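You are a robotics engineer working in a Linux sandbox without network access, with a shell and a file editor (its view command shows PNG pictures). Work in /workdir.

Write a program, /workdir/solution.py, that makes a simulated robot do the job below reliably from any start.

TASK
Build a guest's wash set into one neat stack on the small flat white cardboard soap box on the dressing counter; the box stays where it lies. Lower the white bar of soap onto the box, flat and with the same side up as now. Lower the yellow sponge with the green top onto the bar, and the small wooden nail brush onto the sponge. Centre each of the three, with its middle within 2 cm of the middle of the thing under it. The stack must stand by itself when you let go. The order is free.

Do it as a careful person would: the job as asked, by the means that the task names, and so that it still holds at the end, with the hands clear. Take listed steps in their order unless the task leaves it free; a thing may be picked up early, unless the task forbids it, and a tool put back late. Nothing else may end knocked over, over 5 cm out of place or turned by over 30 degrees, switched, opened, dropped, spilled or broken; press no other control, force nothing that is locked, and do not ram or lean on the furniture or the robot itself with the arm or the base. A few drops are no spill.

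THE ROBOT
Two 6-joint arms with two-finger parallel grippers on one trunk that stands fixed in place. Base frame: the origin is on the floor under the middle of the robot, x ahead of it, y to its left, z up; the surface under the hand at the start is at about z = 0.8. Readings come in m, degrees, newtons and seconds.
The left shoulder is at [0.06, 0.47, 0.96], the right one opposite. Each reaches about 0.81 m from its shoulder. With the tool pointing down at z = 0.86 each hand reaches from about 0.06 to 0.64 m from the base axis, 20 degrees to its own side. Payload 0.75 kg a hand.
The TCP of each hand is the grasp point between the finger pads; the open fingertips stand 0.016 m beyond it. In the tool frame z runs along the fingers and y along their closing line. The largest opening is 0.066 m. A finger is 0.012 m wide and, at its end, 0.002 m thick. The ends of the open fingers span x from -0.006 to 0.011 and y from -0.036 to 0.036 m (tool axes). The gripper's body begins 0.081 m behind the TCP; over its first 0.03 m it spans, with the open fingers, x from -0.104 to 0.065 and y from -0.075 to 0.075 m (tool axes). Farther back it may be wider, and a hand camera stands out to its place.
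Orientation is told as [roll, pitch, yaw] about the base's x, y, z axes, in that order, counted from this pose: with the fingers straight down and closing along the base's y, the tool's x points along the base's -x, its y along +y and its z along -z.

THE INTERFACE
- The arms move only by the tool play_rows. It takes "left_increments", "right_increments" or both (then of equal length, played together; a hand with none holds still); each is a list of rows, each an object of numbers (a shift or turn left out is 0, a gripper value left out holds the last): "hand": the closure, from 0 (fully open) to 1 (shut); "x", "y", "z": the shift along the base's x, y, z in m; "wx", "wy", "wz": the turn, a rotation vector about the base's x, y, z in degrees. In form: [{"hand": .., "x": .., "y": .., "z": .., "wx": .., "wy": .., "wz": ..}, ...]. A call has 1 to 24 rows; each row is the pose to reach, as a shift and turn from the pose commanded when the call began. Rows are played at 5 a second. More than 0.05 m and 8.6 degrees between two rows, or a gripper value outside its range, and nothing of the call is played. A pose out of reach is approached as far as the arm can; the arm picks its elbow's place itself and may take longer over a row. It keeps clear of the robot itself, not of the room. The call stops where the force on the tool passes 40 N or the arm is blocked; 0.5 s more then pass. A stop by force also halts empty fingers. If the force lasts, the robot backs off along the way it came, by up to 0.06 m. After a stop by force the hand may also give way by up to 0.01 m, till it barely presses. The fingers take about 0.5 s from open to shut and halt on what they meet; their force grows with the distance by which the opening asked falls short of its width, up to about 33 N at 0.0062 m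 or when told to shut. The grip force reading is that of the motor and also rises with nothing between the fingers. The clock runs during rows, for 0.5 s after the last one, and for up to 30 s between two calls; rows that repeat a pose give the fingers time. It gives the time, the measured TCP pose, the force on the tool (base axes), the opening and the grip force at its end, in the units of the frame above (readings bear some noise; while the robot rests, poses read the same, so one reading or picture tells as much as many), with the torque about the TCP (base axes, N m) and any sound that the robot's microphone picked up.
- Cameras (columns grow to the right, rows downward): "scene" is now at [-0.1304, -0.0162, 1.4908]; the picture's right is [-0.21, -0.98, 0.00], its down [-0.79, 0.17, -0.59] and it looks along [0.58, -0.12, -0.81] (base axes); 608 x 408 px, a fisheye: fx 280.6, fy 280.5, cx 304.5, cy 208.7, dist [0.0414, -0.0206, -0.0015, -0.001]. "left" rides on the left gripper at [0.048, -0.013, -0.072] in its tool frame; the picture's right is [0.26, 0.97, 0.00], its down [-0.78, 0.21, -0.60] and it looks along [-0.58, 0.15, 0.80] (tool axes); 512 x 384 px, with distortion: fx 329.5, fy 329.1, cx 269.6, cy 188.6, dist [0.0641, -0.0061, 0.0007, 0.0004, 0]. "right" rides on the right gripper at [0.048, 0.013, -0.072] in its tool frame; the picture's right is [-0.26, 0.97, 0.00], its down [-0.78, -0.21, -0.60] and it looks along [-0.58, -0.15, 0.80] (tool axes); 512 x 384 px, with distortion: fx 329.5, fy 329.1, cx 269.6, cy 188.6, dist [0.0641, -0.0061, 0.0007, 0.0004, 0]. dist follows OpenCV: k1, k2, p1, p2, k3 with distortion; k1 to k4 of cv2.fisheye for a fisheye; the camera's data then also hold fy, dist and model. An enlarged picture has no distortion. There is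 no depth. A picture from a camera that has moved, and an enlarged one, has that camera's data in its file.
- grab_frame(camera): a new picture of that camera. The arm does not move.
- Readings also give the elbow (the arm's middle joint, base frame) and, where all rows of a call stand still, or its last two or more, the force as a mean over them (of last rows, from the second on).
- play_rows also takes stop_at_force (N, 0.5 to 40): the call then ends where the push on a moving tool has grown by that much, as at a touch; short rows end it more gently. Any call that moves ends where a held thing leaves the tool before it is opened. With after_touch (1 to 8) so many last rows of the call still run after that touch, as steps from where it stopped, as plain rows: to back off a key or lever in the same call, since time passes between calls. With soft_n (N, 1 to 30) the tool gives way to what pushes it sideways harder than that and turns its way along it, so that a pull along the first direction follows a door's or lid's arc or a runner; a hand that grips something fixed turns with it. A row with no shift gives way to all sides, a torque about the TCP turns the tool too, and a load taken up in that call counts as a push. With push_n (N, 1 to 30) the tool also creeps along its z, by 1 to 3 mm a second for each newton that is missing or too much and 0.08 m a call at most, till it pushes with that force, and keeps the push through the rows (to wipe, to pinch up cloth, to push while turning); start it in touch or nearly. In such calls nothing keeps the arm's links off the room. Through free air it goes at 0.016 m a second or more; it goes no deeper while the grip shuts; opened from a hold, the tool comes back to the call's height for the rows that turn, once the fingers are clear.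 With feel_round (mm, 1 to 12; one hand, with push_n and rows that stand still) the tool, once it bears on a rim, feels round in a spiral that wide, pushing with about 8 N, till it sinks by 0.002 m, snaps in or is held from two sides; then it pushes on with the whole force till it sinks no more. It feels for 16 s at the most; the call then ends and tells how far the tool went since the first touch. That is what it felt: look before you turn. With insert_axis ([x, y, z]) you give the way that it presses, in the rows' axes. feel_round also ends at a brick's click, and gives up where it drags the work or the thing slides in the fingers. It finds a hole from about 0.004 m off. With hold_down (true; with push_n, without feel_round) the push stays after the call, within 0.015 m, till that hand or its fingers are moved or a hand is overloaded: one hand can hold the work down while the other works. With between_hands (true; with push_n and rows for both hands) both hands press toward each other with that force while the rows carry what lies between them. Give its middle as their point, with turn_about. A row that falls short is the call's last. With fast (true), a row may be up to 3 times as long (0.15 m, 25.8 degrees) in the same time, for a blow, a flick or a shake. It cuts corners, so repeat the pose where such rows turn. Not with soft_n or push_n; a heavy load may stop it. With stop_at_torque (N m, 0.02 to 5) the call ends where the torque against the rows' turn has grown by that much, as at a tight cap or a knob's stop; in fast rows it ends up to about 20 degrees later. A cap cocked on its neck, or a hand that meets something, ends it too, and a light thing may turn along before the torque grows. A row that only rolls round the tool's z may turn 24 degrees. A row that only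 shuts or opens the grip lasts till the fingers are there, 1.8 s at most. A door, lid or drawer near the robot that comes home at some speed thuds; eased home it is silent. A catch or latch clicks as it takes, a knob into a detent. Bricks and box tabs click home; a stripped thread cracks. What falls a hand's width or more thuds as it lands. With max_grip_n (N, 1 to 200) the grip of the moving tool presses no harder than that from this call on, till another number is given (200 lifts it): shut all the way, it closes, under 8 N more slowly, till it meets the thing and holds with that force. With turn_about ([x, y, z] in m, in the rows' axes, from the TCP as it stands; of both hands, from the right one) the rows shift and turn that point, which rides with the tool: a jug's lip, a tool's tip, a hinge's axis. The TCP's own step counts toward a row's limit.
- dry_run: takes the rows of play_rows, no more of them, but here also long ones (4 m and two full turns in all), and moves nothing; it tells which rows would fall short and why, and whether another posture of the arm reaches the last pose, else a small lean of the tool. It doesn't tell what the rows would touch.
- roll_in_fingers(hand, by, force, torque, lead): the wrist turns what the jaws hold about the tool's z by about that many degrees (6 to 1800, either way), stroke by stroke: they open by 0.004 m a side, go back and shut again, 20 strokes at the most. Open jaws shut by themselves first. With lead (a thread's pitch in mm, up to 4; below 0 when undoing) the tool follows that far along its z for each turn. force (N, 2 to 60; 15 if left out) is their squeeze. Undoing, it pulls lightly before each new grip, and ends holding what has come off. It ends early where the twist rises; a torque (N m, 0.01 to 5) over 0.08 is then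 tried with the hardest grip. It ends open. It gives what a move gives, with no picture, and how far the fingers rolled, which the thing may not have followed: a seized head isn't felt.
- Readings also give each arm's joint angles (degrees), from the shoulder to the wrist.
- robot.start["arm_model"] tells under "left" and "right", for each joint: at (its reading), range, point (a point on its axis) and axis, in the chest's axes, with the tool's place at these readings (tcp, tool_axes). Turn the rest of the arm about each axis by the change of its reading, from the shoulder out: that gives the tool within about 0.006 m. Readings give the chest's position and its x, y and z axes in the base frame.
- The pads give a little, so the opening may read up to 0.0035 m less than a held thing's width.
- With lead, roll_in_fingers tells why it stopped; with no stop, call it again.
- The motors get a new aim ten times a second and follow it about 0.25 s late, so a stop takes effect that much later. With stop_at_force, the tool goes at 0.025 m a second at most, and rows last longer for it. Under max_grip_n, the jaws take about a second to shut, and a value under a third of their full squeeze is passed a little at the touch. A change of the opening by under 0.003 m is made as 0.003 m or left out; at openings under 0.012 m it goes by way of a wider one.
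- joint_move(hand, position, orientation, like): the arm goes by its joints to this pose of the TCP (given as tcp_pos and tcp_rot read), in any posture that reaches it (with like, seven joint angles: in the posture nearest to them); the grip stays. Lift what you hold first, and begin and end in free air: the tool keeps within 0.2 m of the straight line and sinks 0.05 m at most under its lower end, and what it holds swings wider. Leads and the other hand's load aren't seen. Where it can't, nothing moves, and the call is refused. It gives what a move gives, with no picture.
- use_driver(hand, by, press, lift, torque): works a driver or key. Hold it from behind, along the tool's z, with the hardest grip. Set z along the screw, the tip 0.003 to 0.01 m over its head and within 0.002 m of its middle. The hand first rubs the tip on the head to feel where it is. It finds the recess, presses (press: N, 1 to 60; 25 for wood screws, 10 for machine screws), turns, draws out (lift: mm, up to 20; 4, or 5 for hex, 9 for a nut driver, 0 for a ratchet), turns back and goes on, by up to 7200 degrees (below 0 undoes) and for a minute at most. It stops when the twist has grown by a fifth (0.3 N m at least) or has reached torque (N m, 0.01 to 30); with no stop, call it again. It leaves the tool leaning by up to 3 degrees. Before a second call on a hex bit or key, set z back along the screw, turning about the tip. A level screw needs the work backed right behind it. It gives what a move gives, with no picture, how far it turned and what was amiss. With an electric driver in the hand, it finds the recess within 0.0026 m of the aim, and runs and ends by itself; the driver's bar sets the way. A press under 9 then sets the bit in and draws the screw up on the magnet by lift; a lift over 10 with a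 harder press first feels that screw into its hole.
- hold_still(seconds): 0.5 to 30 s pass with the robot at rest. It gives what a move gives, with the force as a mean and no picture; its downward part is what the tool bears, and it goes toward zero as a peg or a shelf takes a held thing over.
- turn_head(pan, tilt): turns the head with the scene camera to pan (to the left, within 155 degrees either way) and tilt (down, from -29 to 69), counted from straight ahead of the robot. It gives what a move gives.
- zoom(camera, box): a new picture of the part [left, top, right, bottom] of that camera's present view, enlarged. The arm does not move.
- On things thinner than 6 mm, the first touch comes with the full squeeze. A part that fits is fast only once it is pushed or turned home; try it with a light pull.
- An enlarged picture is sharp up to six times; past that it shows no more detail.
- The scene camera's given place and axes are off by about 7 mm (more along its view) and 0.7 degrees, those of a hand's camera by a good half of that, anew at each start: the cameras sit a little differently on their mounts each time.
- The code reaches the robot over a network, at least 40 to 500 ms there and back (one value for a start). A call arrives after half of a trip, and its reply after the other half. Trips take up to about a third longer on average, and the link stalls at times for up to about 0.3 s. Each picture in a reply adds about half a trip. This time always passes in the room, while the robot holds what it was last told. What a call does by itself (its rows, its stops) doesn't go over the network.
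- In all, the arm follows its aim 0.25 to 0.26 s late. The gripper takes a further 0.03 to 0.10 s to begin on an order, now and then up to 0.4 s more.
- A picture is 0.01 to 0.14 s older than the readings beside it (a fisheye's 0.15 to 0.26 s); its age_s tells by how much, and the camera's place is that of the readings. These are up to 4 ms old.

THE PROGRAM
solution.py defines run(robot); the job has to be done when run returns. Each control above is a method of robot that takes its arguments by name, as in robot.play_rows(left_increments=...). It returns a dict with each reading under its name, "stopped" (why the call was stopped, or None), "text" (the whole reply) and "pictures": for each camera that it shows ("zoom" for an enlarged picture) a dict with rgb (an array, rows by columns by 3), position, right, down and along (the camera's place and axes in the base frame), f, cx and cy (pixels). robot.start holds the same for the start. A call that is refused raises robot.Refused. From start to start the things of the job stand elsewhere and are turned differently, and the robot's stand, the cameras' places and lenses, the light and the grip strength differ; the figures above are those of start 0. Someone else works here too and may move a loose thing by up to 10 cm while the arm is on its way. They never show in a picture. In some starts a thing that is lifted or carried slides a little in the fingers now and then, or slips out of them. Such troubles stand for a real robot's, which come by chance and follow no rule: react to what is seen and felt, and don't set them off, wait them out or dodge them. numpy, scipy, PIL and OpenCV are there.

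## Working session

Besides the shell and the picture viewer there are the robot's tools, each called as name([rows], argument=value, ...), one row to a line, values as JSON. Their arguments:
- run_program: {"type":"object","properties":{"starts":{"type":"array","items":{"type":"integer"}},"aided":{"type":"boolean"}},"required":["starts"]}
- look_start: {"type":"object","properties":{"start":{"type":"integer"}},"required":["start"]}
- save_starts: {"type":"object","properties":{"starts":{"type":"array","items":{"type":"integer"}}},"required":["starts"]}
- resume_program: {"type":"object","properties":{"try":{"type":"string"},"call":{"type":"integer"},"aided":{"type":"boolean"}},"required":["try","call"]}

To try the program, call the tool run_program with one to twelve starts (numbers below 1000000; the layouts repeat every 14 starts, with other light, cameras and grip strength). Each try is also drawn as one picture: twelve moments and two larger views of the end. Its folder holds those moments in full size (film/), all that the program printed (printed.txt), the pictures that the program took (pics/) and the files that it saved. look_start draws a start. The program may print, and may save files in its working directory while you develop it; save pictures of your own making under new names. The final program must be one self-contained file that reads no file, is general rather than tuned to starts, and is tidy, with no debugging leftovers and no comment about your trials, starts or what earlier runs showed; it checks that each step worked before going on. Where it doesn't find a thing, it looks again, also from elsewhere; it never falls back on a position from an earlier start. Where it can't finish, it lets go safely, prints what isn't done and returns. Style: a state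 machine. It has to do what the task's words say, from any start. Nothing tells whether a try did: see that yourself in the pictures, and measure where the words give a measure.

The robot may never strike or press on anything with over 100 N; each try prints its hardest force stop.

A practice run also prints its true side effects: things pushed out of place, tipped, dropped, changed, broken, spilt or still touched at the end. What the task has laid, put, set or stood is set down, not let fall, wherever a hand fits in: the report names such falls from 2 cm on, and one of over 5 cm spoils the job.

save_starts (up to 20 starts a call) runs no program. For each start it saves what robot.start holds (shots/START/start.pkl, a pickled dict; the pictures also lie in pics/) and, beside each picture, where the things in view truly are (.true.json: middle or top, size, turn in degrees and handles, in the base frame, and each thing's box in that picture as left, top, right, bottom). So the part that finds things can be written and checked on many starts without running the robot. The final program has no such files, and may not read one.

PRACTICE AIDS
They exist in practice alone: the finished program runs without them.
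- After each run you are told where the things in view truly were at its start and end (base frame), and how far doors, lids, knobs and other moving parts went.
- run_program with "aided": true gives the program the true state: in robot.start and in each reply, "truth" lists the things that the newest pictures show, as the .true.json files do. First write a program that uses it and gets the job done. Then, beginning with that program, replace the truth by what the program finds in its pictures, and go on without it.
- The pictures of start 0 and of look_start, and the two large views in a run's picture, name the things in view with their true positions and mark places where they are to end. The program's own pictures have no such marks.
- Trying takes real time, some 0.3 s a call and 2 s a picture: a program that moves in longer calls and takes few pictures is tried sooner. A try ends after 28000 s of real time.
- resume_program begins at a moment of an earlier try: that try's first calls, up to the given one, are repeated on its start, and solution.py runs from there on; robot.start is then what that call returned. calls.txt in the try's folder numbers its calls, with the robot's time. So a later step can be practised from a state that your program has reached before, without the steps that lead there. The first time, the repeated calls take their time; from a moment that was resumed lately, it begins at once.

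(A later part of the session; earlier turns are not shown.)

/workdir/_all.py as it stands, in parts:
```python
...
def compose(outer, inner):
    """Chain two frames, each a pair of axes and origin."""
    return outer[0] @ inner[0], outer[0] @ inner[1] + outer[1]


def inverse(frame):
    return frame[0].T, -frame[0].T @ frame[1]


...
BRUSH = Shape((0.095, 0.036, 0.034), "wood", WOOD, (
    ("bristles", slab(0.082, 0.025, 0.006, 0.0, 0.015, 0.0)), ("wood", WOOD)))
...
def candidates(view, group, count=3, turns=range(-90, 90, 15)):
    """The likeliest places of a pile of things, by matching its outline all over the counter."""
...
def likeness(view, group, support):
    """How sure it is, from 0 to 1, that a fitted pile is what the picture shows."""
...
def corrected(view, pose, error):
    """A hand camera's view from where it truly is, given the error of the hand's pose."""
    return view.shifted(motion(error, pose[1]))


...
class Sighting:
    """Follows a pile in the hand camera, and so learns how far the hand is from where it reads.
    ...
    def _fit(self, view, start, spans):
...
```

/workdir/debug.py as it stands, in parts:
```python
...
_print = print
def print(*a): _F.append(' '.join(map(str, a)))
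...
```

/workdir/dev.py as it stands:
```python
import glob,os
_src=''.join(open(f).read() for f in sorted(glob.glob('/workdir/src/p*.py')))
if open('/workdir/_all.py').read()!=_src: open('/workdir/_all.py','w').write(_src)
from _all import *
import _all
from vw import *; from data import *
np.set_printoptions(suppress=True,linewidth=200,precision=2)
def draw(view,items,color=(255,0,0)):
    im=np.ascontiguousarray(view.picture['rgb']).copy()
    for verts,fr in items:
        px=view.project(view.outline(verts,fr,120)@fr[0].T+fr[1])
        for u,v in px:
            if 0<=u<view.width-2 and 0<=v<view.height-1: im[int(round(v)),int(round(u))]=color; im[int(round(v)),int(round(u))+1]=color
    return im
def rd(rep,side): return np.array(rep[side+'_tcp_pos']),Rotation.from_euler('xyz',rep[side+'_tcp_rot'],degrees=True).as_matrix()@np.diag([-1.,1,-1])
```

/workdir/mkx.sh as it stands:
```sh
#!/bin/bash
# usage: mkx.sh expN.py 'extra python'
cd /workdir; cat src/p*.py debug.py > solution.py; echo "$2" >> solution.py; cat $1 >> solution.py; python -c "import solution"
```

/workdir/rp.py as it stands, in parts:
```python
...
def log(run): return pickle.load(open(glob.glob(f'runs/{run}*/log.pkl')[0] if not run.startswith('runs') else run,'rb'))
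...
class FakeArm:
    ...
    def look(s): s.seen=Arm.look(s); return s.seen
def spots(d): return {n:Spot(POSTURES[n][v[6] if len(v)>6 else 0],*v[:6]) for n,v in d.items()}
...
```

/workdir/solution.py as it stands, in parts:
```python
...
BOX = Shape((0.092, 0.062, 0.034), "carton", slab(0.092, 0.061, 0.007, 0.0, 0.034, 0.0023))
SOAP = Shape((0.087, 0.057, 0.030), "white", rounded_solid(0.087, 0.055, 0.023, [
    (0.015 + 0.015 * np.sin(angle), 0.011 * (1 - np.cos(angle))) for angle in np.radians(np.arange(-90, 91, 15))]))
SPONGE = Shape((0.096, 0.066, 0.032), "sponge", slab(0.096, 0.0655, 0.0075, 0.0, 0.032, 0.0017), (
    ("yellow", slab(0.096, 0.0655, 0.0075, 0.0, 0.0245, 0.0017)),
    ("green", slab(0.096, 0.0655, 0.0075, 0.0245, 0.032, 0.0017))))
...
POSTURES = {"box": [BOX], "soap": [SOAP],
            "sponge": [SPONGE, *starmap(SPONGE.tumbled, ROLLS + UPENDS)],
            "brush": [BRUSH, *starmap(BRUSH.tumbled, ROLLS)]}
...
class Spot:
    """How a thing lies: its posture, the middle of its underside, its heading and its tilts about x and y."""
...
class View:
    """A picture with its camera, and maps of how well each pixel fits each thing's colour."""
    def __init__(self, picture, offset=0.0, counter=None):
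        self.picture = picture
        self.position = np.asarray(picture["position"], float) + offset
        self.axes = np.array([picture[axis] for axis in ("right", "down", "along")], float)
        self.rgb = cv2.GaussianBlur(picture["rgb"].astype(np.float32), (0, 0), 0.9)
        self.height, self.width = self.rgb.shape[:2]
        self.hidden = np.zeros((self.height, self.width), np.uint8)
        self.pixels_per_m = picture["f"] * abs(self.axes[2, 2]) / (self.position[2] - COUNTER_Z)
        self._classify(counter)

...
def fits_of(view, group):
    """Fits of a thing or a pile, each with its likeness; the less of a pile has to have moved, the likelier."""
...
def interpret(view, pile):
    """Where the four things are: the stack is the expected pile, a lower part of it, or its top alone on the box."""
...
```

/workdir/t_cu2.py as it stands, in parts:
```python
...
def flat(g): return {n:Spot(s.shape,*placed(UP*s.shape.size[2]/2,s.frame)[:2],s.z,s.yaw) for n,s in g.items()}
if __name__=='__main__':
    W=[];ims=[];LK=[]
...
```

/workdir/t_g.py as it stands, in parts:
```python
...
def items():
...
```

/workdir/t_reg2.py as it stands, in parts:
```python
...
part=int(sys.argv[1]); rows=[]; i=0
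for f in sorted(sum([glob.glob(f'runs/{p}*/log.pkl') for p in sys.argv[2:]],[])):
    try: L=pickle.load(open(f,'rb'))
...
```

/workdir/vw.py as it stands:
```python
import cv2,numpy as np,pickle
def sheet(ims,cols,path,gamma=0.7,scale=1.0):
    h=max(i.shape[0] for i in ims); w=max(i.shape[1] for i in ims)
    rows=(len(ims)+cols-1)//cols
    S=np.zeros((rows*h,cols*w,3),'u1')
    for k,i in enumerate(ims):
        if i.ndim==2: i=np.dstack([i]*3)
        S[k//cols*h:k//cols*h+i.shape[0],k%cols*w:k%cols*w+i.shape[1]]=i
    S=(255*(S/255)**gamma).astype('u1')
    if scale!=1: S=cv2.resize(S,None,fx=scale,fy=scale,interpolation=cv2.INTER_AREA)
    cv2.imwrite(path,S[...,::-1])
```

View /workdir/v/mont.png

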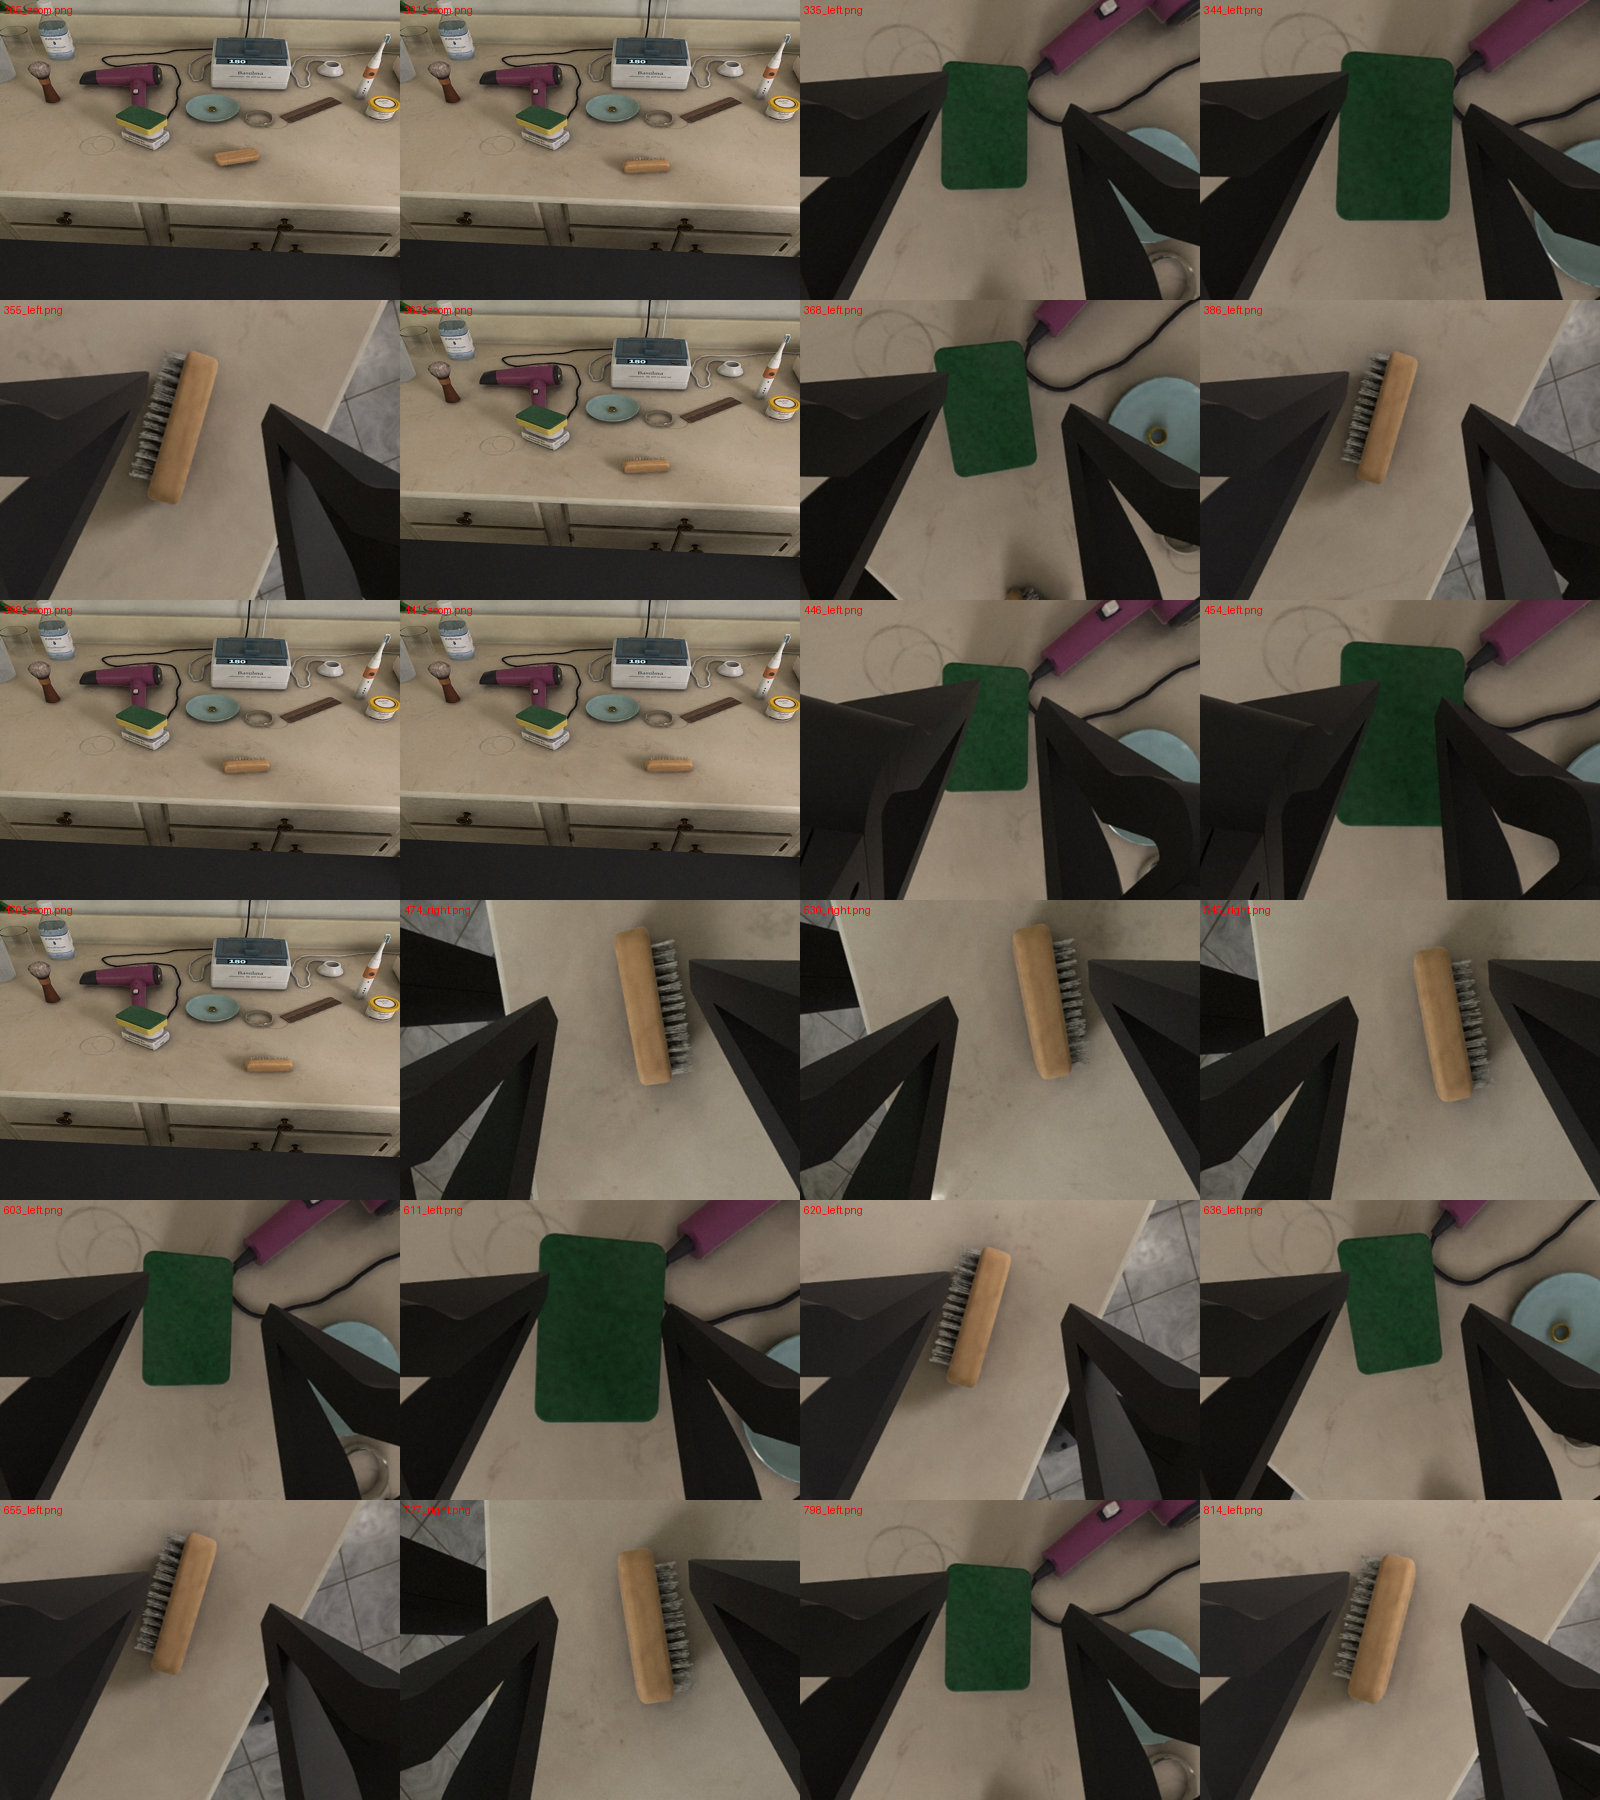

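```bash
cd /workdir && cat > t_96.py <<'EOF'
import glob,json,numpy as np,cv2
from PIL import Image
import solution as S
from solution import *
np.set_printoptions(suppress=True,precision=3,linewidth=200)
def load(n,r='037_start96'):
    f=sorted(glob.glob(f'runs/{r}/pics/{n:03d}_*.png'))[0]
    d=json.load(open(f[:-4]+'.json')); d['rgb']=np.array(Image.open(f).convert('RGB')); return d
if __name__=='__main__':
  pile={'box':Spot(BOX,.533,.174,.8,60),'soap':Spot(SOAP,.533,.174,.834,60),'sponge':Spot(SPONGE,.533,.174,.864,60)}
  for n in (331,363,398,441,470,541,632,681):
    v=View(load(n)); r=interpret(v,pile); s=r['brush']
    print(n,POSTURES['brush'].index(s.shape),round(s.x*1e3),round(s.y*1e3),round(s.yaw), [round(max([x[1] for x in fits_of(v,{'brush':Spot(sh)})],default=0),2) for sh in POSTURES['brush']])
  for n in (355,386,474,530,620,655,814):
    d=load(n); print(n,np.array(d['position']),np.array(d['along']))
EOF
python3 t_96.py; sed -n '398,441p;650,682p' runs/037_start96/calls.txt | tr '\n' ';'; ls runs/037_start96/film
```

```text
331 0 422 -48 -79 [np.float64(0.86), np.float64(0.7), np.float64(0.91), np.float64(0.69)]
363 0 422 -48 -80 [np.float64(0.86), np.float64(0.71), np.float64(0.91), np.float64(0.69)]
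398 0 422 -48 -80 [np.float64(0.86), np.float64(0.71), np.float64(0.91), np.float64(0.69)]
441 0 428 -94 -84 [np.float64(0.87), np.float64(0.71), np.float64(0.91), np.float64(0.7)]
470 0 428 -94 -84 [np.float64(0.87), np.float64(0.71), np.float64(0.91), np.float64(0.69)]
541 0 466 -90 -84 [np.float64(0.88), np.float64(0.7), np.float64(0.89), np.float64(0.68)]
632 0 412 -93 -80 [np.float64(0.87), np.float64(0.7), np.float64(0.92), np.float64(0.7)]
681 0 412 -93 -80 [np.float64(0.87), np.float64(0.7), np.float64(0.92), np.float64(0.7)]
355 [ 0.436 -0.044  0.982] [-0.161 -0.001 -0.987]
386 [ 0.438 -0.053  1.008] [-0.168  0.09  -0.982]
474 [ 0.439 -0.086  0.993] [-0.145 -0.15  -0.978]
530 [ 0.476 -0.066  0.996] [-0.135 -0.242 -0.961]
620 [ 0.424 -0.086  0.998] [-0.18   0.013 -0.984]
655 [ 0.427 -0.098  0.997] [-0.197  0.125 -0.972]
814 [ 0.451 -0.046  0.987] [-0.16  -0.029 -0.987]
398 588.7 s play_rows;399 590.4 s play_rows;400 590.6 s grab_frame;401 592.3 s play_rows;402 592.5 s grab_frame;403 594.1 s play_rows;404 594.3 s grab_frame;405 595.6 s play_rows;406 595.8 s grab_frame;407 597.0 s play_rows;408 597.3 s grab_frame;409 598.7 s play_rows;410 600.0 s play_rows;411 601.3 s play_rows;412 603.8 s play_rows;413 606.3 s play_rows;414 607.6 s play_rows;415 608.9 s play_rows;416 610.2 s play_rows;417 611.5 s play_rows;418 612.8 s play_rows;419 614.1 s play_rows;420 618.6 s play_rows;421 620.1 s play_rows;422 621.3 s turn_head;423 621.5 s zoom;424 625.8 s play_rows;425 630.1 s play_rows;426 632.2 s play_rows;427 632.4 s grab_frame;428 633.9 s play_rows;429 635.2 s play_rows;430 636.5 s play_rows;431 637.9 s play_rows;432 639.1 s play_rows;433 640.4 s play_rows;434 644.5 s play_rows;435 645.8 s turn_head;436 646.0 s zoom;437 650.2 s play_rows;438 654.5 s play_rows;439 658.8 s play_rows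;440 660.6 s play_rows;441 662.5 s play_rows;650 988.4 s play_rows;651 989.6 s play_rows;652 990.7 s play_rows;653 991.8 s play_rows;654 992.9 s play_rows;655 994.0 s play_rows;656 995.1 s play_rows;657 996.2 s play_rows;658 997.3 s play_rows;659 998.6 s play_rows;660 999.9 s play_rows;661 1001.2 s play_rows;662 1002.5 s play_rows;663 1003.8 s play_rows;664 1008.3 s play_rows;665 1010.2 s play_rows;666 1011.4 s turn_head;667 1011.6 s zoom;668 1016.4 s play_rows;669 1020.7 s play_rows;670 1024.8 s play_rows;671 1025.1 s grab_frame;672 1026.7 s play_rows;673 1028.0 s play_rows;674 1029.3 s play_rows;675 1030.6 s play_rows;676 1031.9 s play_rows;677 1033.2 s play_rows;678 1037.5 s play_rows;679 1039.6 s play_rows;680 1040.8 s turn_head;681 1041.0 s zoom;682 1045.5 s play_rows;00_0s.png
01_47s.png
02_93s.png
03_135s.png
04_213s.png
05_303s.png
06_473s.png
07_654s.png
08_806s.png
09_941s.png
10_1160s.png
11_1293s.png
```

```bash
cd /workdir && python3 - <<'EOF'
import glob
calls=[l.split() for l in open('runs/037_start96/calls.txt')]
pc=[c for c in calls if c[3] in('grab_frame','zoom')]
pics=[f.split('/')[-1] for f in sorted(glob.glob('runs/037_start96/pics/*.png')) if not f.split('/')[-1].startswith('000')]
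print(len(pc),len(pics))
for c,p in zip(pc,pics):
    if int(p[:3])>325: print(c[0],c[1],p,end=' | ')
EOF
echo; sed -n '612,650p' runs/037_start96/calls.txt | tr '\n' ';'
```

```text
129 129
292 404.8 331_zoom.png | 296 424.1 335_left.png | 298 425.7 338_left.png | 300 427.5 340_left.png | 302 428.9 342_left.png | 304 430.6 344_left.png | 314 448.3 355_left.png | 322 461.3 363_zoom.png | 326 474.9 368_left.png | 328 476.6 370_left.png | 330 478.5 372_left.png | 332 479.9 374_left.png | 334 481.6 376_left.png | 343 498.5 386_left.png | 355 516.9 398_zoom.png | 396 577.0 441_zoom.png | 400 590.6 446_left.png | 402 592.5 448_left.png | 404 594.3 450_left.png | 406 595.8 452_left.png | 408 597.3 454_left.png | 423 621.5 470_zoom.png | 427 632.4 474_right.png | 436 646.0 483_zoom.png | 477 708.0 526_zoom.png | 481 721.6 530_right.png | 491 737.1 541_zoom.png | 495 747.1 545_right.png | 506 764.6 557_zoom.png | 548 828.8 600_zoom.png | 551 838.5 603_left.png | 553 840.1 605_left.png | 555 842.0 607_left.png | 557 843.5 609_left.png | 559 844.9 611_left.png | 567 860.0 620_left.png | 579 878.3 632_zoom.png | 583 892.0 636_left.png | 585 893.7 638_left.png | 587 895.5 641_left.png | 589 897.2 643_left.png | 591 898.9 645_left.png | 601 917.0 655_left.png | 626 952.5 681_zoom.png | 667 1011.6 723_zoom.png | 671 1025.1 727_right.png | 681 1041.0 737_zoom.png | 685 1050.9 742_right.png | 696 1068.4 753_zoom.png | 736 1125.6 794_zoom.png | 740 1139.4 798_left.png | 742 1141.1 800_left.png | 744 1143.0 802_left.png | 746 1144.6 804_left.png | 748 1146.1 806_left.png | 755 1160.3 814_left.png | 765 1178.2 824_zoom.png | 769 1189.2 828_right.png | 780 1205.3 839_zoom.png | 823 1266.3 883_zoom.png | 827 1276.8 887_right.png | 838 1292.8 899_zoom.png | 
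612 932.0 s play_rows;613 933.2 s play_rows;614 934.6 s play_rows;615 936.0 s play_rows;616 936.9 s play_rows;617 938.2 s play_rows;618 939.5 s play_rows;619 940.8 s play_rows;620 942.1 s play_rows;621 943.6 s play_rows;622 944.9 s play_rows;623 949.2 s play_rows;624 951.1 s play_rows;625 952.3 s turn_head;626 952.5 s zoom;627 957.3 s play_rows;628 961.6 s play_rows;629 963.1 s play_rows;630 964.8 s play_rows;631 967.5 s play_rows;632 968.6 s play_rows;633 969.7 s play_rows;634 970.8 s play_rows;635 971.9 s play_rows;636 972.9 s play_rows;637 974.0 s play_rows;638 975.1 s play_rows;639 976.2 s play_rows;640 977.4 s play_rows;641 978.4 s play_rows;642 979.5 s play_rows;643 980.6 s play_rows;644 981.7 s play_rows;645 982.9 s play_rows;646 984.0 s play_rows;647 985.1 s play_rows;648 986.2 s play_rows;649 987.3 s play_rows;650 988.4 s play_rows;
```

```bash
cd /workdir && sed -n '596,626p' runs/037_start96/calls.txt | tr '\n' ';'; cp solution.py final_v24.py; cat > exp16.py <<'EOF'

def run(robot):
    r = robot.start
    _print({k: v for k, v in r.items() if k.startswith('left') or k in ('stopped', 'clock')})
    _print(r['text'][:300])
    robot.grab_frame(camera='scene')
EOF
./mkx.sh exp16.py ''
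```

```text
596 905.5 s play_rows;597 906.7 s play_rows;598 908.2 s play_rows;599 912.7 s play_rows;600 916.8 s play_rows;601 917.0 s grab_frame;602 918.5 s play_rows;603 919.9 s play_rows;604 921.1 s play_rows;605 922.4 s play_rows;606 923.9 s play_rows;607 925.2 s play_rows;608 926.5 s play_rows;609 927.8 s play_rows;610 929.3 s play_rows;611 930.6 s play_rows;612 932.0 s play_rows;613 933.2 s play_rows;614 934.6 s play_rows;615 936.0 s play_rows;616 936.9 s play_rows;617 938.2 s play_rows;618 939.5 s play_rows;619 940.8 s play_rows;620 942.1 s play_rows;621 943.6 s play_rows;622 944.9 s play_rows;623 949.2 s play_rows;624 951.1 s play_rows;625 952.3 s turn_head;626 952.5 s zoom;
```

resume_program(try="037_start96", call=601)

```text
start 96: the program ran to its end; ended at 918 s after 1 calls; force stops 0; side effects: none; picture: runs/038_start96/film.png
truly, at the start (base frame, m): bar of soap middle [0.415, 0.026, 0.815], turned 0.0 degrees; soap box middle [0.533, 0.174, 0.817], turned -120.0 degrees; sponge middle [0.408, 0.171, 0.816]; nail brush middle [0.429, -0.072, 0.817], turned 0.0 degrees; silver bangle middle [0.635, -0.085, 0.806], turned -90.0 degrees; wide counter drawer middle [0.541, -0.14, 0.685], slid to 0.0 (shut 0.0, open 0.41); gold ring middle [0.67, 0.03, 0.807], turned -90.0 degrees; trinket dish middle [0.67, 0.03, 0.809], turned -90.0 degrees; comb middle [0.69, -0.215, 0.802], turned -52.0 degrees
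truly, at the end (base frame, m): soap box middle [0.533, 0.174, 0.817], turned -120.0 degrees; sponge middle [0.532, 0.176, 0.88]; nail brush middle [0.423, -0.095, 0.818], turned 98.0 degrees; wide counter drawer middle [0.541, -0.14, 0.685], slid to 0.0 (shut 0.0, open 0.41); trinket dish middle [0.67, 0.03, 0.809], turned -90.0 degrees; comb middle [0.69, -0.215, 0.802], turned -52.0 degrees; lid middle [0.675, -0.375, 0.848], turned -80.0 degrees; body butter jar middle [0.675, -0.375, 0.825], turned -80.0 degrees; pink hair roller middle [0.67, -0.5, 0.834], turned -90.0 degrees; pink hair roller middle [0.655, -0.565, 0.834], turned -90.0 degrees; electric toothbrush middle [0.765, -0.345, 0.884], turned -90.0 degrees; toothbrush head middle [0.764, -0.345, 0.992], turned -90.0 degrees
truly, parts that move: wide counter drawer slides from 0 (shut) to 410 (open) mm: 0 at the start, 0 to 0 on the way, 0 at the end; dryer switch slides from 0 (shut) to 14 (open) mm: -0 at the start, -0 to -0 on the way, -0 at the end; top middle drawer slides from 0 (shut) to 410 (open) mm: 0 at the start, 0 to 0 on the way, 0 at the end; jewelry cleaner lid turns from 0 (shut) to 104 (open) degrees: -0 at the start, -0 to -0 on the way, -0 at the end; second middle drawer slides from 0 (shut) to 410 (open) mm: 0 at the start, 0 to 0 on the way, 0 at the end
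{'stopped': None, 'clock': 917.0, 'left_tcp_pos': [0.4103, -0.0901, 0.9118], 'left_tcp_rot': [1.3, 26.5, 100.9], 'left_ft_force': [-4.9, 9.2, 1.4], 'left_moment': [0.23, 0.22, -0.07], 'left_gripper_width': 0.0475, 'left_grip_force': 0.0, 'left_joint angles': [54.4, 55.1, 0.0, 33.4, 12.9, 68.0, 152.6], 'left_elbow': [0.2231, 0.242, 1.083]}
taken
```

```bash
cd /workdir && md5sum final_v24.py && cat > exp16.py <<'EOF'

def run(robot):
    r = robot.start
    _print({k: v for k, v in r.items() if k.startswith('left') or k in ('stopped', 'clock')})
    robot.grab_frame(camera='scene'); robot.grab_frame(camera='left')
EOF
./mkx.sh exp16.py ''
```

```text
9c02f021afaa40b258eb0ad2a6ee4ff6  final_v24.py
```

resume_program(try="037_start96", call=615)

```text
start 96: the program ran to its end; ended at 937 s after 2 calls; force stops 2, the hardest at 40 N; side effects: none; picture: runs/039_start96/film.png
truly, at the start (base frame, m): bar of soap middle [0.415, 0.026, 0.815], turned 0.0 degrees; soap box middle [0.533, 0.174, 0.817], turned -120.0 degrees; sponge middle [0.408, 0.171, 0.816]; nail brush middle [0.429, -0.072, 0.817], turned 0.0 degrees; silver bangle middle [0.635, -0.085, 0.806], turned -90.0 degrees; wide counter drawer middle [0.541, -0.14, 0.685], slid to 0.0 (shut 0.0, open 0.41); gold ring middle [0.67, 0.03, 0.807], turned -90.0 degrees; trinket dish middle [0.67, 0.03, 0.809], turned -90.0 degrees; comb middle [0.69, -0.215, 0.802], turned -52.0 degrees
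truly, at the end (base frame, m): bar of soap middle [0.532, 0.174, 0.849], turned -120.0 degrees; soap box middle [0.533, 0.174, 0.817], turned -120.0 degrees; sponge middle [0.532, 0.176, 0.88]; nail brush middle [0.423, -0.095, 0.818], turned 98.0 degrees; wide counter drawer middle [0.541, -0.14, 0.685], slid to 0.0 (shut 0.0, open 0.41); trinket dish middle [0.67, 0.03, 0.809], turned -90.0 degrees; comb middle [0.69, -0.215, 0.802], turned -52.0 degrees; lid middle [0.675, -0.375, 0.848], turned -80.0 degrees; body butter jar middle [0.675, -0.375, 0.825], turned -80.0 degrees; pink hair roller middle [0.67, -0.5, 0.834], turned -90.0 degrees; pink hair roller middle [0.655, -0.565, 0.834], turned -90.0 degrees; toothbrush head middle [0.764, -0.345, 0.992], turned -90.0 degrees; electric toothbrush middle [0.765, -0.345, 0.884], turned -90.0 degrees
truly, parts that move: wide counter drawer slides from 0 (shut) to 410 (open) mm: 0 at the start, 0 to 0 on the way, 0 at the end
{'stopped': None, 'clock': 936.0, 'left_tcp_pos': [0.4112, -0.0893, 0.9601], 'left_tcp_rot': [-0.1, 28.6, 100.6], 'left_ft_force': [16.0, -22.6, 0.6], 'left_moment': [0.15, 0.18, -0.08], 'left_gripper_width': 0.0475, 'left_grip_force': 0.1, 'left_joint angles': [54.4, 52.8, 0.0, 29.2, 12.1, 72.0, 153.9], 'left_elbow': [0.22, 0.246, 1.0941], "left joints allow a turn about the tool's z of": [330.0, -20.0]}
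```

```bash
cd /workdir && ls runs/039_start96/pics runs/039_start96/film
```

```text
runs/039_start96/film:
00_917s.png
01_917s.png
02_917s.png
03_936s.png
04_936s.png
05_936s.png
06_936s.png
07_936s.png
08_936s.png
09_937s.png
10_937s.png
11_937s.png

runs/039_start96/pics:
673_scene.json
673_scene.png
674_left.json
674_left.png
```

View /workdir/runs/039_start96/film.png

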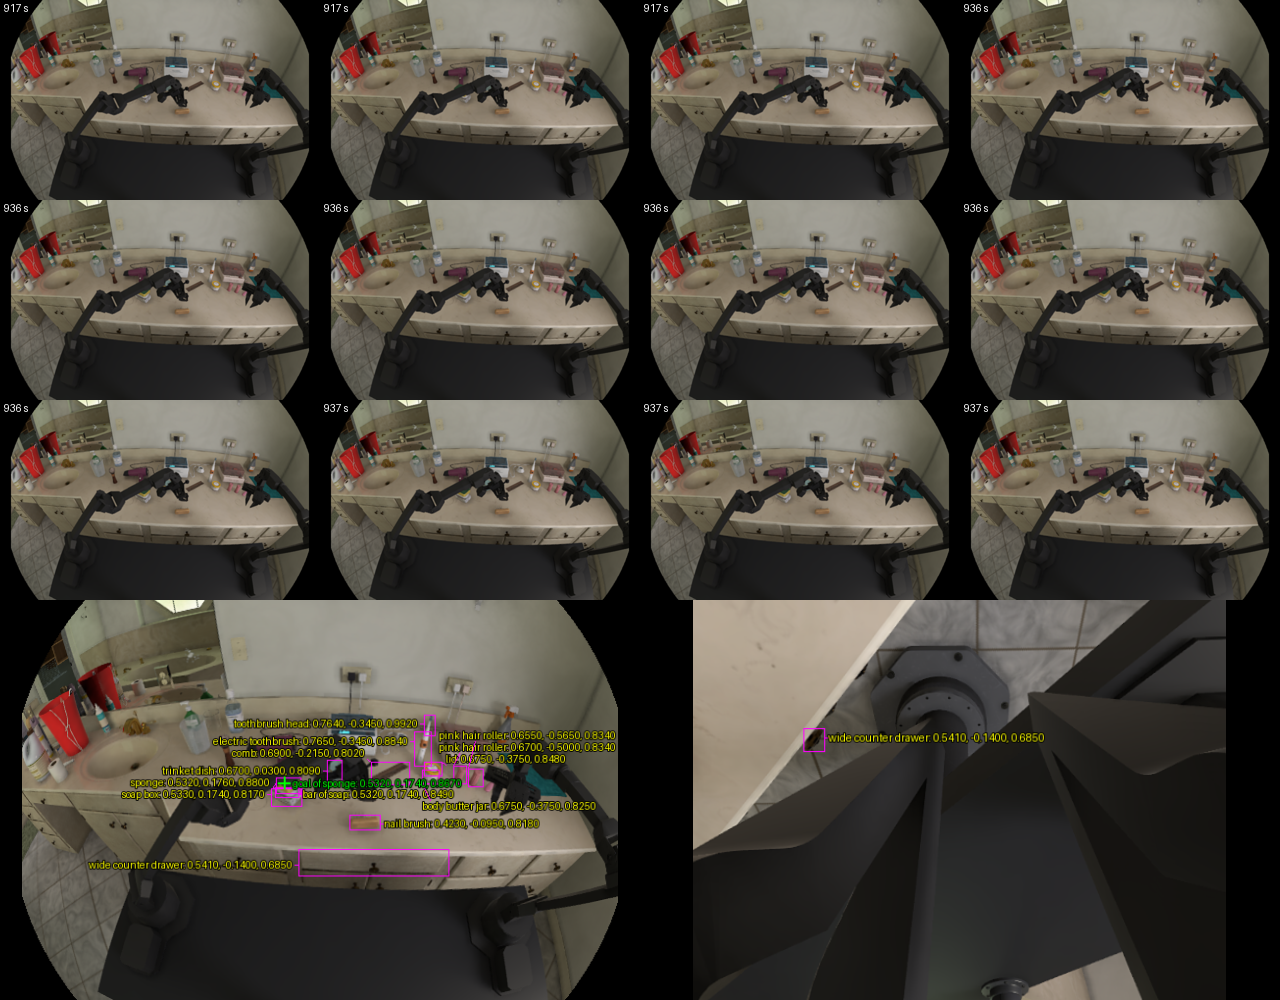

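```bash
cd /workdir && cp final_v24.py solution.py && cat t_find.py; cat rp.py 2>/dev/null | head -40; ls runs | awk -F_ '{print $1}' | uniq -c | tail -20 | tr '\n' ' '; ls runs/*/log.pkl | wc -l
```

```text
from rp import *
import sys
R={}
for r in sys.argv[1:]:
  for f in sorted(glob.glob(f'runs/{r}*/log.pkl')):
    for e in log(f):
        if e[0]=='sight' and e[4][3]=='find' and e[6]: R.setdefault('+'.join(k[:3] for k in e[2]),[]).append((max(e[6]),e[5][2]*1e3,np.hypot(*e[5][3:5]),np.hypot(*e[5][:2])*1e3))
for k,v in R.items(): v=np.array(v); print(k,len(v),'conf',np.sort(v[:,0])[:4],'z',v[:,1].min().round(),v[:,1].max().round(),'tilt',np.sort(v[:,2])[-3:],'xy',np.sort(v[:,3])[-3:])
from dev import *
import glob
def log(run): return pickle.load(open(glob.glob(f'runs/{run}*/log.pkl')[0] if not run.startswith('runs') else run,'rb'))
def unpic(p): p=dict(p); p['rgb']=cv2.imdecode(p['rgb'],1); return p
class FakeArm:
    def __init__(s,sn): s.sn=sn; s.pose=sn['pose']; s.opening=sn['opening']; s.side=sn['side']; s.camera_offset=sn['offset']; s.counter=sn['counter']; s.rig=s
    def picture(s,*a,**k): return unpic(s.sn['pic'])
    def look(s): s.seen=Arm.look(s); return s.seen
def spots(d): return {n:Spot(POSTURES[n][v[6] if len(v)>6 else 0],*v[:6]) for n,v in d.items()}
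def label(im,t): cv2.putText(im,t,(4,16),0,.55,(255,255,0),2); return im
def show(e):
    if e[0]=='survey':
        v=View(unpic(e[1])); return draw(v,[(s.shape.vertices,s.frame) for n,s in spots(e[3]).items()])
    a=FakeArm(e[1]); v=a.look()
    if e[0]=='sight': return label(draw(v.shifted(motion(e[5],a.pose[1])),[(s.shape.vertices,s.frame) for n,s in spots(e[2]).items()]),f"#{e[1]['n']} {e[6]}")
    return label(draw(v,[(POSTURES[e[2]][0].vertices,compose(a.pose,e[4] or e[3]))]),f"#{e[1]['n']} held")
def pick(L,ns): return [e for e in L if e[0] in('sight','held') and e[1]['n'] in ns]
      6 020       3 021       1 022       1 023       8 024       8 025      10 026      12 027       4 028       6 029       7 030       8 031       4 032       4 033       3 034       1 035      10 036      10 037       1 038       1 039 116
```

```bash
cd /workdir && cat dev.py | head -30; cat > t_pos.py <<'EOF'
from rp import *
import sys,json
from PIL import Image
def scores(a,things,names,err,cov):
    out=[]
    for sh in POSTURES['brush']:
        th={**things,'brush':replace(things['brush'],shape=sh)}
        a.tilt,a.tilt_spread,a.usual_error=err[3:5],3.5,err
        s=Sighting(a,{n:th[n] for n in names},th); s.covariance=cov.copy()
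        view=a.look(); best=0
        for guess in candidates(view,{'brush':th['brush']},turns=(-15,0,15)):
            off=th['brush'].point-guess['brush'].point
            if np.linalg.norm(off)<0.05:
                e,c,p,su=s._fit(view,[*off,*s.error[3:]],(24,24,14,8))
                if abs(e[2])<0.018 and np.hypot(*e[3:5])<10: best=max(best,likeness(corrected(view,a.pose,e),p,su))
        out.append(round(float(best),2))
    return out
mount={}
for f in sorted(sum([glob.glob(f'runs/{p}*/log.pkl') for p in sys.argv[1:]],[])):
    for e in log(f):
        if e[0]=='sight' and e[4][3]=='find' and list(e[2])[-1]=='brush':
            a=FakeArm(e[1]); th=spots(e[3]); p=e[1]['pic']
            mount[a.side]=(compose(inverse(a.pose),(np.array([p[k] for k in('right','down','along')]).T,np.array(p['position']))),e[1])
            t=e[1]['truth'].get('brush')
            print(f[5:17],e[1]['n'],'was',e[3]['brush'][6],scores(a,th,list(e[2]),e[4][0],e[4][1]),t and t[2],flush=True)
from t_96 import load
for n,sp in ((355,(.422,-.048,-79)),(386,(.422,-.048,-79)),(474,(.428,-.094,-84)),(530,(.466,-.09,-84)),(620,(.412,-.093,-80)),(655,(.412,-.093,-80))):
    d=load(n); side='right' if n in(474,530) else 'left'
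    pose=compose((np.array([d[k] for k in('right','down','along')]).T,np.array(d['position'])),inverse(mount[side][0]))
    d['rgb']=cv2.imencode('.png',d['rgb'])[1]
    a=FakeArm(dict(pose=pose,opening=.0475,side=side,offset=np.zeros(3),counter=None,pic=d))
    print(96,n,scores(a,{'brush':Spot(BRUSH,sp[0],sp[1],.8,sp[2])},['brush'],np.zeros(6),np.diag(np.square([.02,.02,.008,3.5,3.5,5]))))
EOF
time python3 t_pos.py 036 031 030
```

```text
import glob,os
_src=''.join(open(f).read() for f in sorted(glob.glob('/workdir/src/p*.py')))
if open('/workdir/_all.py').read()!=_src: open('/workdir/_all.py','w').write(_src)
from _all import *
import _all
from vw import *; from data import *
np.set_printoptions(suppress=True,linewidth=200,precision=2)
def draw(view,items,color=(255,0,0)):
    im=np.ascontiguousarray(view.picture['rgb']).copy()
    for verts,fr in items:
        px=view.project(view.outline(verts,fr,120)@fr[0].T+fr[1])
        for u,v in px:
            if 0<=u<view.width-2 and 0<=v<view.height-1: im[int(round(v)),int(round(u))]=color; im[int(round(v)),int(round(u))+1]=color
    return im
def rd(rep,side): return np.array(rep[side+'_tcp_pos']),Rotation.from_euler('xyz',rep[side+'_tcp_rot'],degrees=True).as_matrix()@np.diag([-1.,1,-1])
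030_start57/ 14 was 0 [0.99, 0.61, 0.0, 0.0] 0
030_start57/ 844 was 0 [0.99, 0.61, 0.0, 0.0] 0
030_start57/ 894 was 0 [0.96, 0.51, 0.0, 0.0] 2
030_start57/ 961 was 0 [0.98, 0.53, 0.0, 0.0] 12
030_start59/ 891 was 0 [0.99, 0.61, 0.0, 0.0] 0
030_start59/ 968 was 0 [0.98, 0.64, 0.0, 0.0] 0
030_start59/ 1022 was 0 [0.93, 0.51, 0.0, 0.0] 5
030_start63/ 831 was 0 [0.99, 0.41, 0.0, 0.0] 0
030_start63/ 888 was 0 [0.9, 0.51, 0.0, 0.0] 12
030_start66/ 976 was 0 [0.96, 0.59, 0.59, 0.43] 0
031_start33/ 295 was 0 [0.99, 0.61, 0.0, 0.0] 0
031_start39/ 14 was 0 [0.99, 0.61, 0.0, 0.0] 0
031_start39/ 229 was 0 [0.99, 0.0, 0.0, 0.0] 0
031_start41/ 279 was 0 [0.99, 0.6, 0.0, 0.0] 0
031_start45/ 281 was 0 [0.99, 0.6, 0.0, 0.0] 0
031_start45/ 360 was 0 [0.99, 0.61, 0.0, 0.0] 0
031_start64/ 275 was 0 [0.98, 0.59, 0.0, 0.0] 0
031_start67/ 14 was 0 [0.99, 0.61, 0.0, 0.0] 0
031_start67/ 546 was 0 [0.99, 0.59, 0.0, 0.0] 0
031_start74/ 165 was 0 [0.98, 0.62, 0.0, 0.0] 0
031_start74/ 205 was 0 [0.99, 0.58, 0.0, 0.0] 0
031_start74/ 278 was 0 [0.99, 0.0, 0.0, 0.0] 0
031_start87/ 284 was 0 [0.99, 0.6, 0.0, 0.0] 0
031_start87/ 357 was 0 [0.99, 0.61, 0.0, 0.0] 0
031_start87/ 419 was 3 [0.56, 0.49, 0.78, 0.97] 90
036_start56/ 176 was 0 [0.99, 0.6, 0.0, 0.0] 0
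036_start57/ 14 was 0 [0.99, 0.62, 0.0, 0.0] 0
036_start57/ 242 was 0 [0.99, 0.6, 0.0, 0.0] 0
036_start58/ 251 was 0 [0.99, 0.6, 0.0, 0.0] 0
036_start59/ 290 was 0 [0.99, 0.6, 0.0, 0.0] 0
036_start59/ 303 was 0 [1.0, 0.6, 0.0, 0.0] 0
036_start59/ 344 was 3 [0.66, 0.28, 0.62, 0.81] 77
036_start59/ 406 was 2 [0.51, 0.41, 0.96, 0.76] 90
036_start60/ 216 was 0 [0.99, 0.61, 0.0, 0.0] 0
036_start60/ 291 was 0 [0.99, 0.0, 0.0, 0.0] 0
036_start61/ 293 was 0 [0.98, 0.6, 0.0, 0.0] 0
036_start62/ 243 was 0 [0.98, 0.59, 0.0, 0.0] 0
036_start63/ 177 was 0 [0.98, 0.63, 0.0, 0.0] 0
036_start65/ 171 was 0 [0.99, 0.51, 0.59, 0.58] 0
036_start66/ 266 was 0 [0.98, 0.6, 0.0, 0.0] 0
96 355 [0.51, 0.3, 0.97, 0.8]
96 386 [0.52, 0.31, 0.98, 0.8]
96 474 [0.6, 0.28, 0.98, 0.8]
96 530 [0.54, 0.21, 0.8, 0.63]
96 620 [0.51, 0.3, 0.97, 0.8]
96 655 [0.52, 0.3, 0.98, 0.79]
real	0m26.524s
user	0m25.889s
sys	0m0.680s
```

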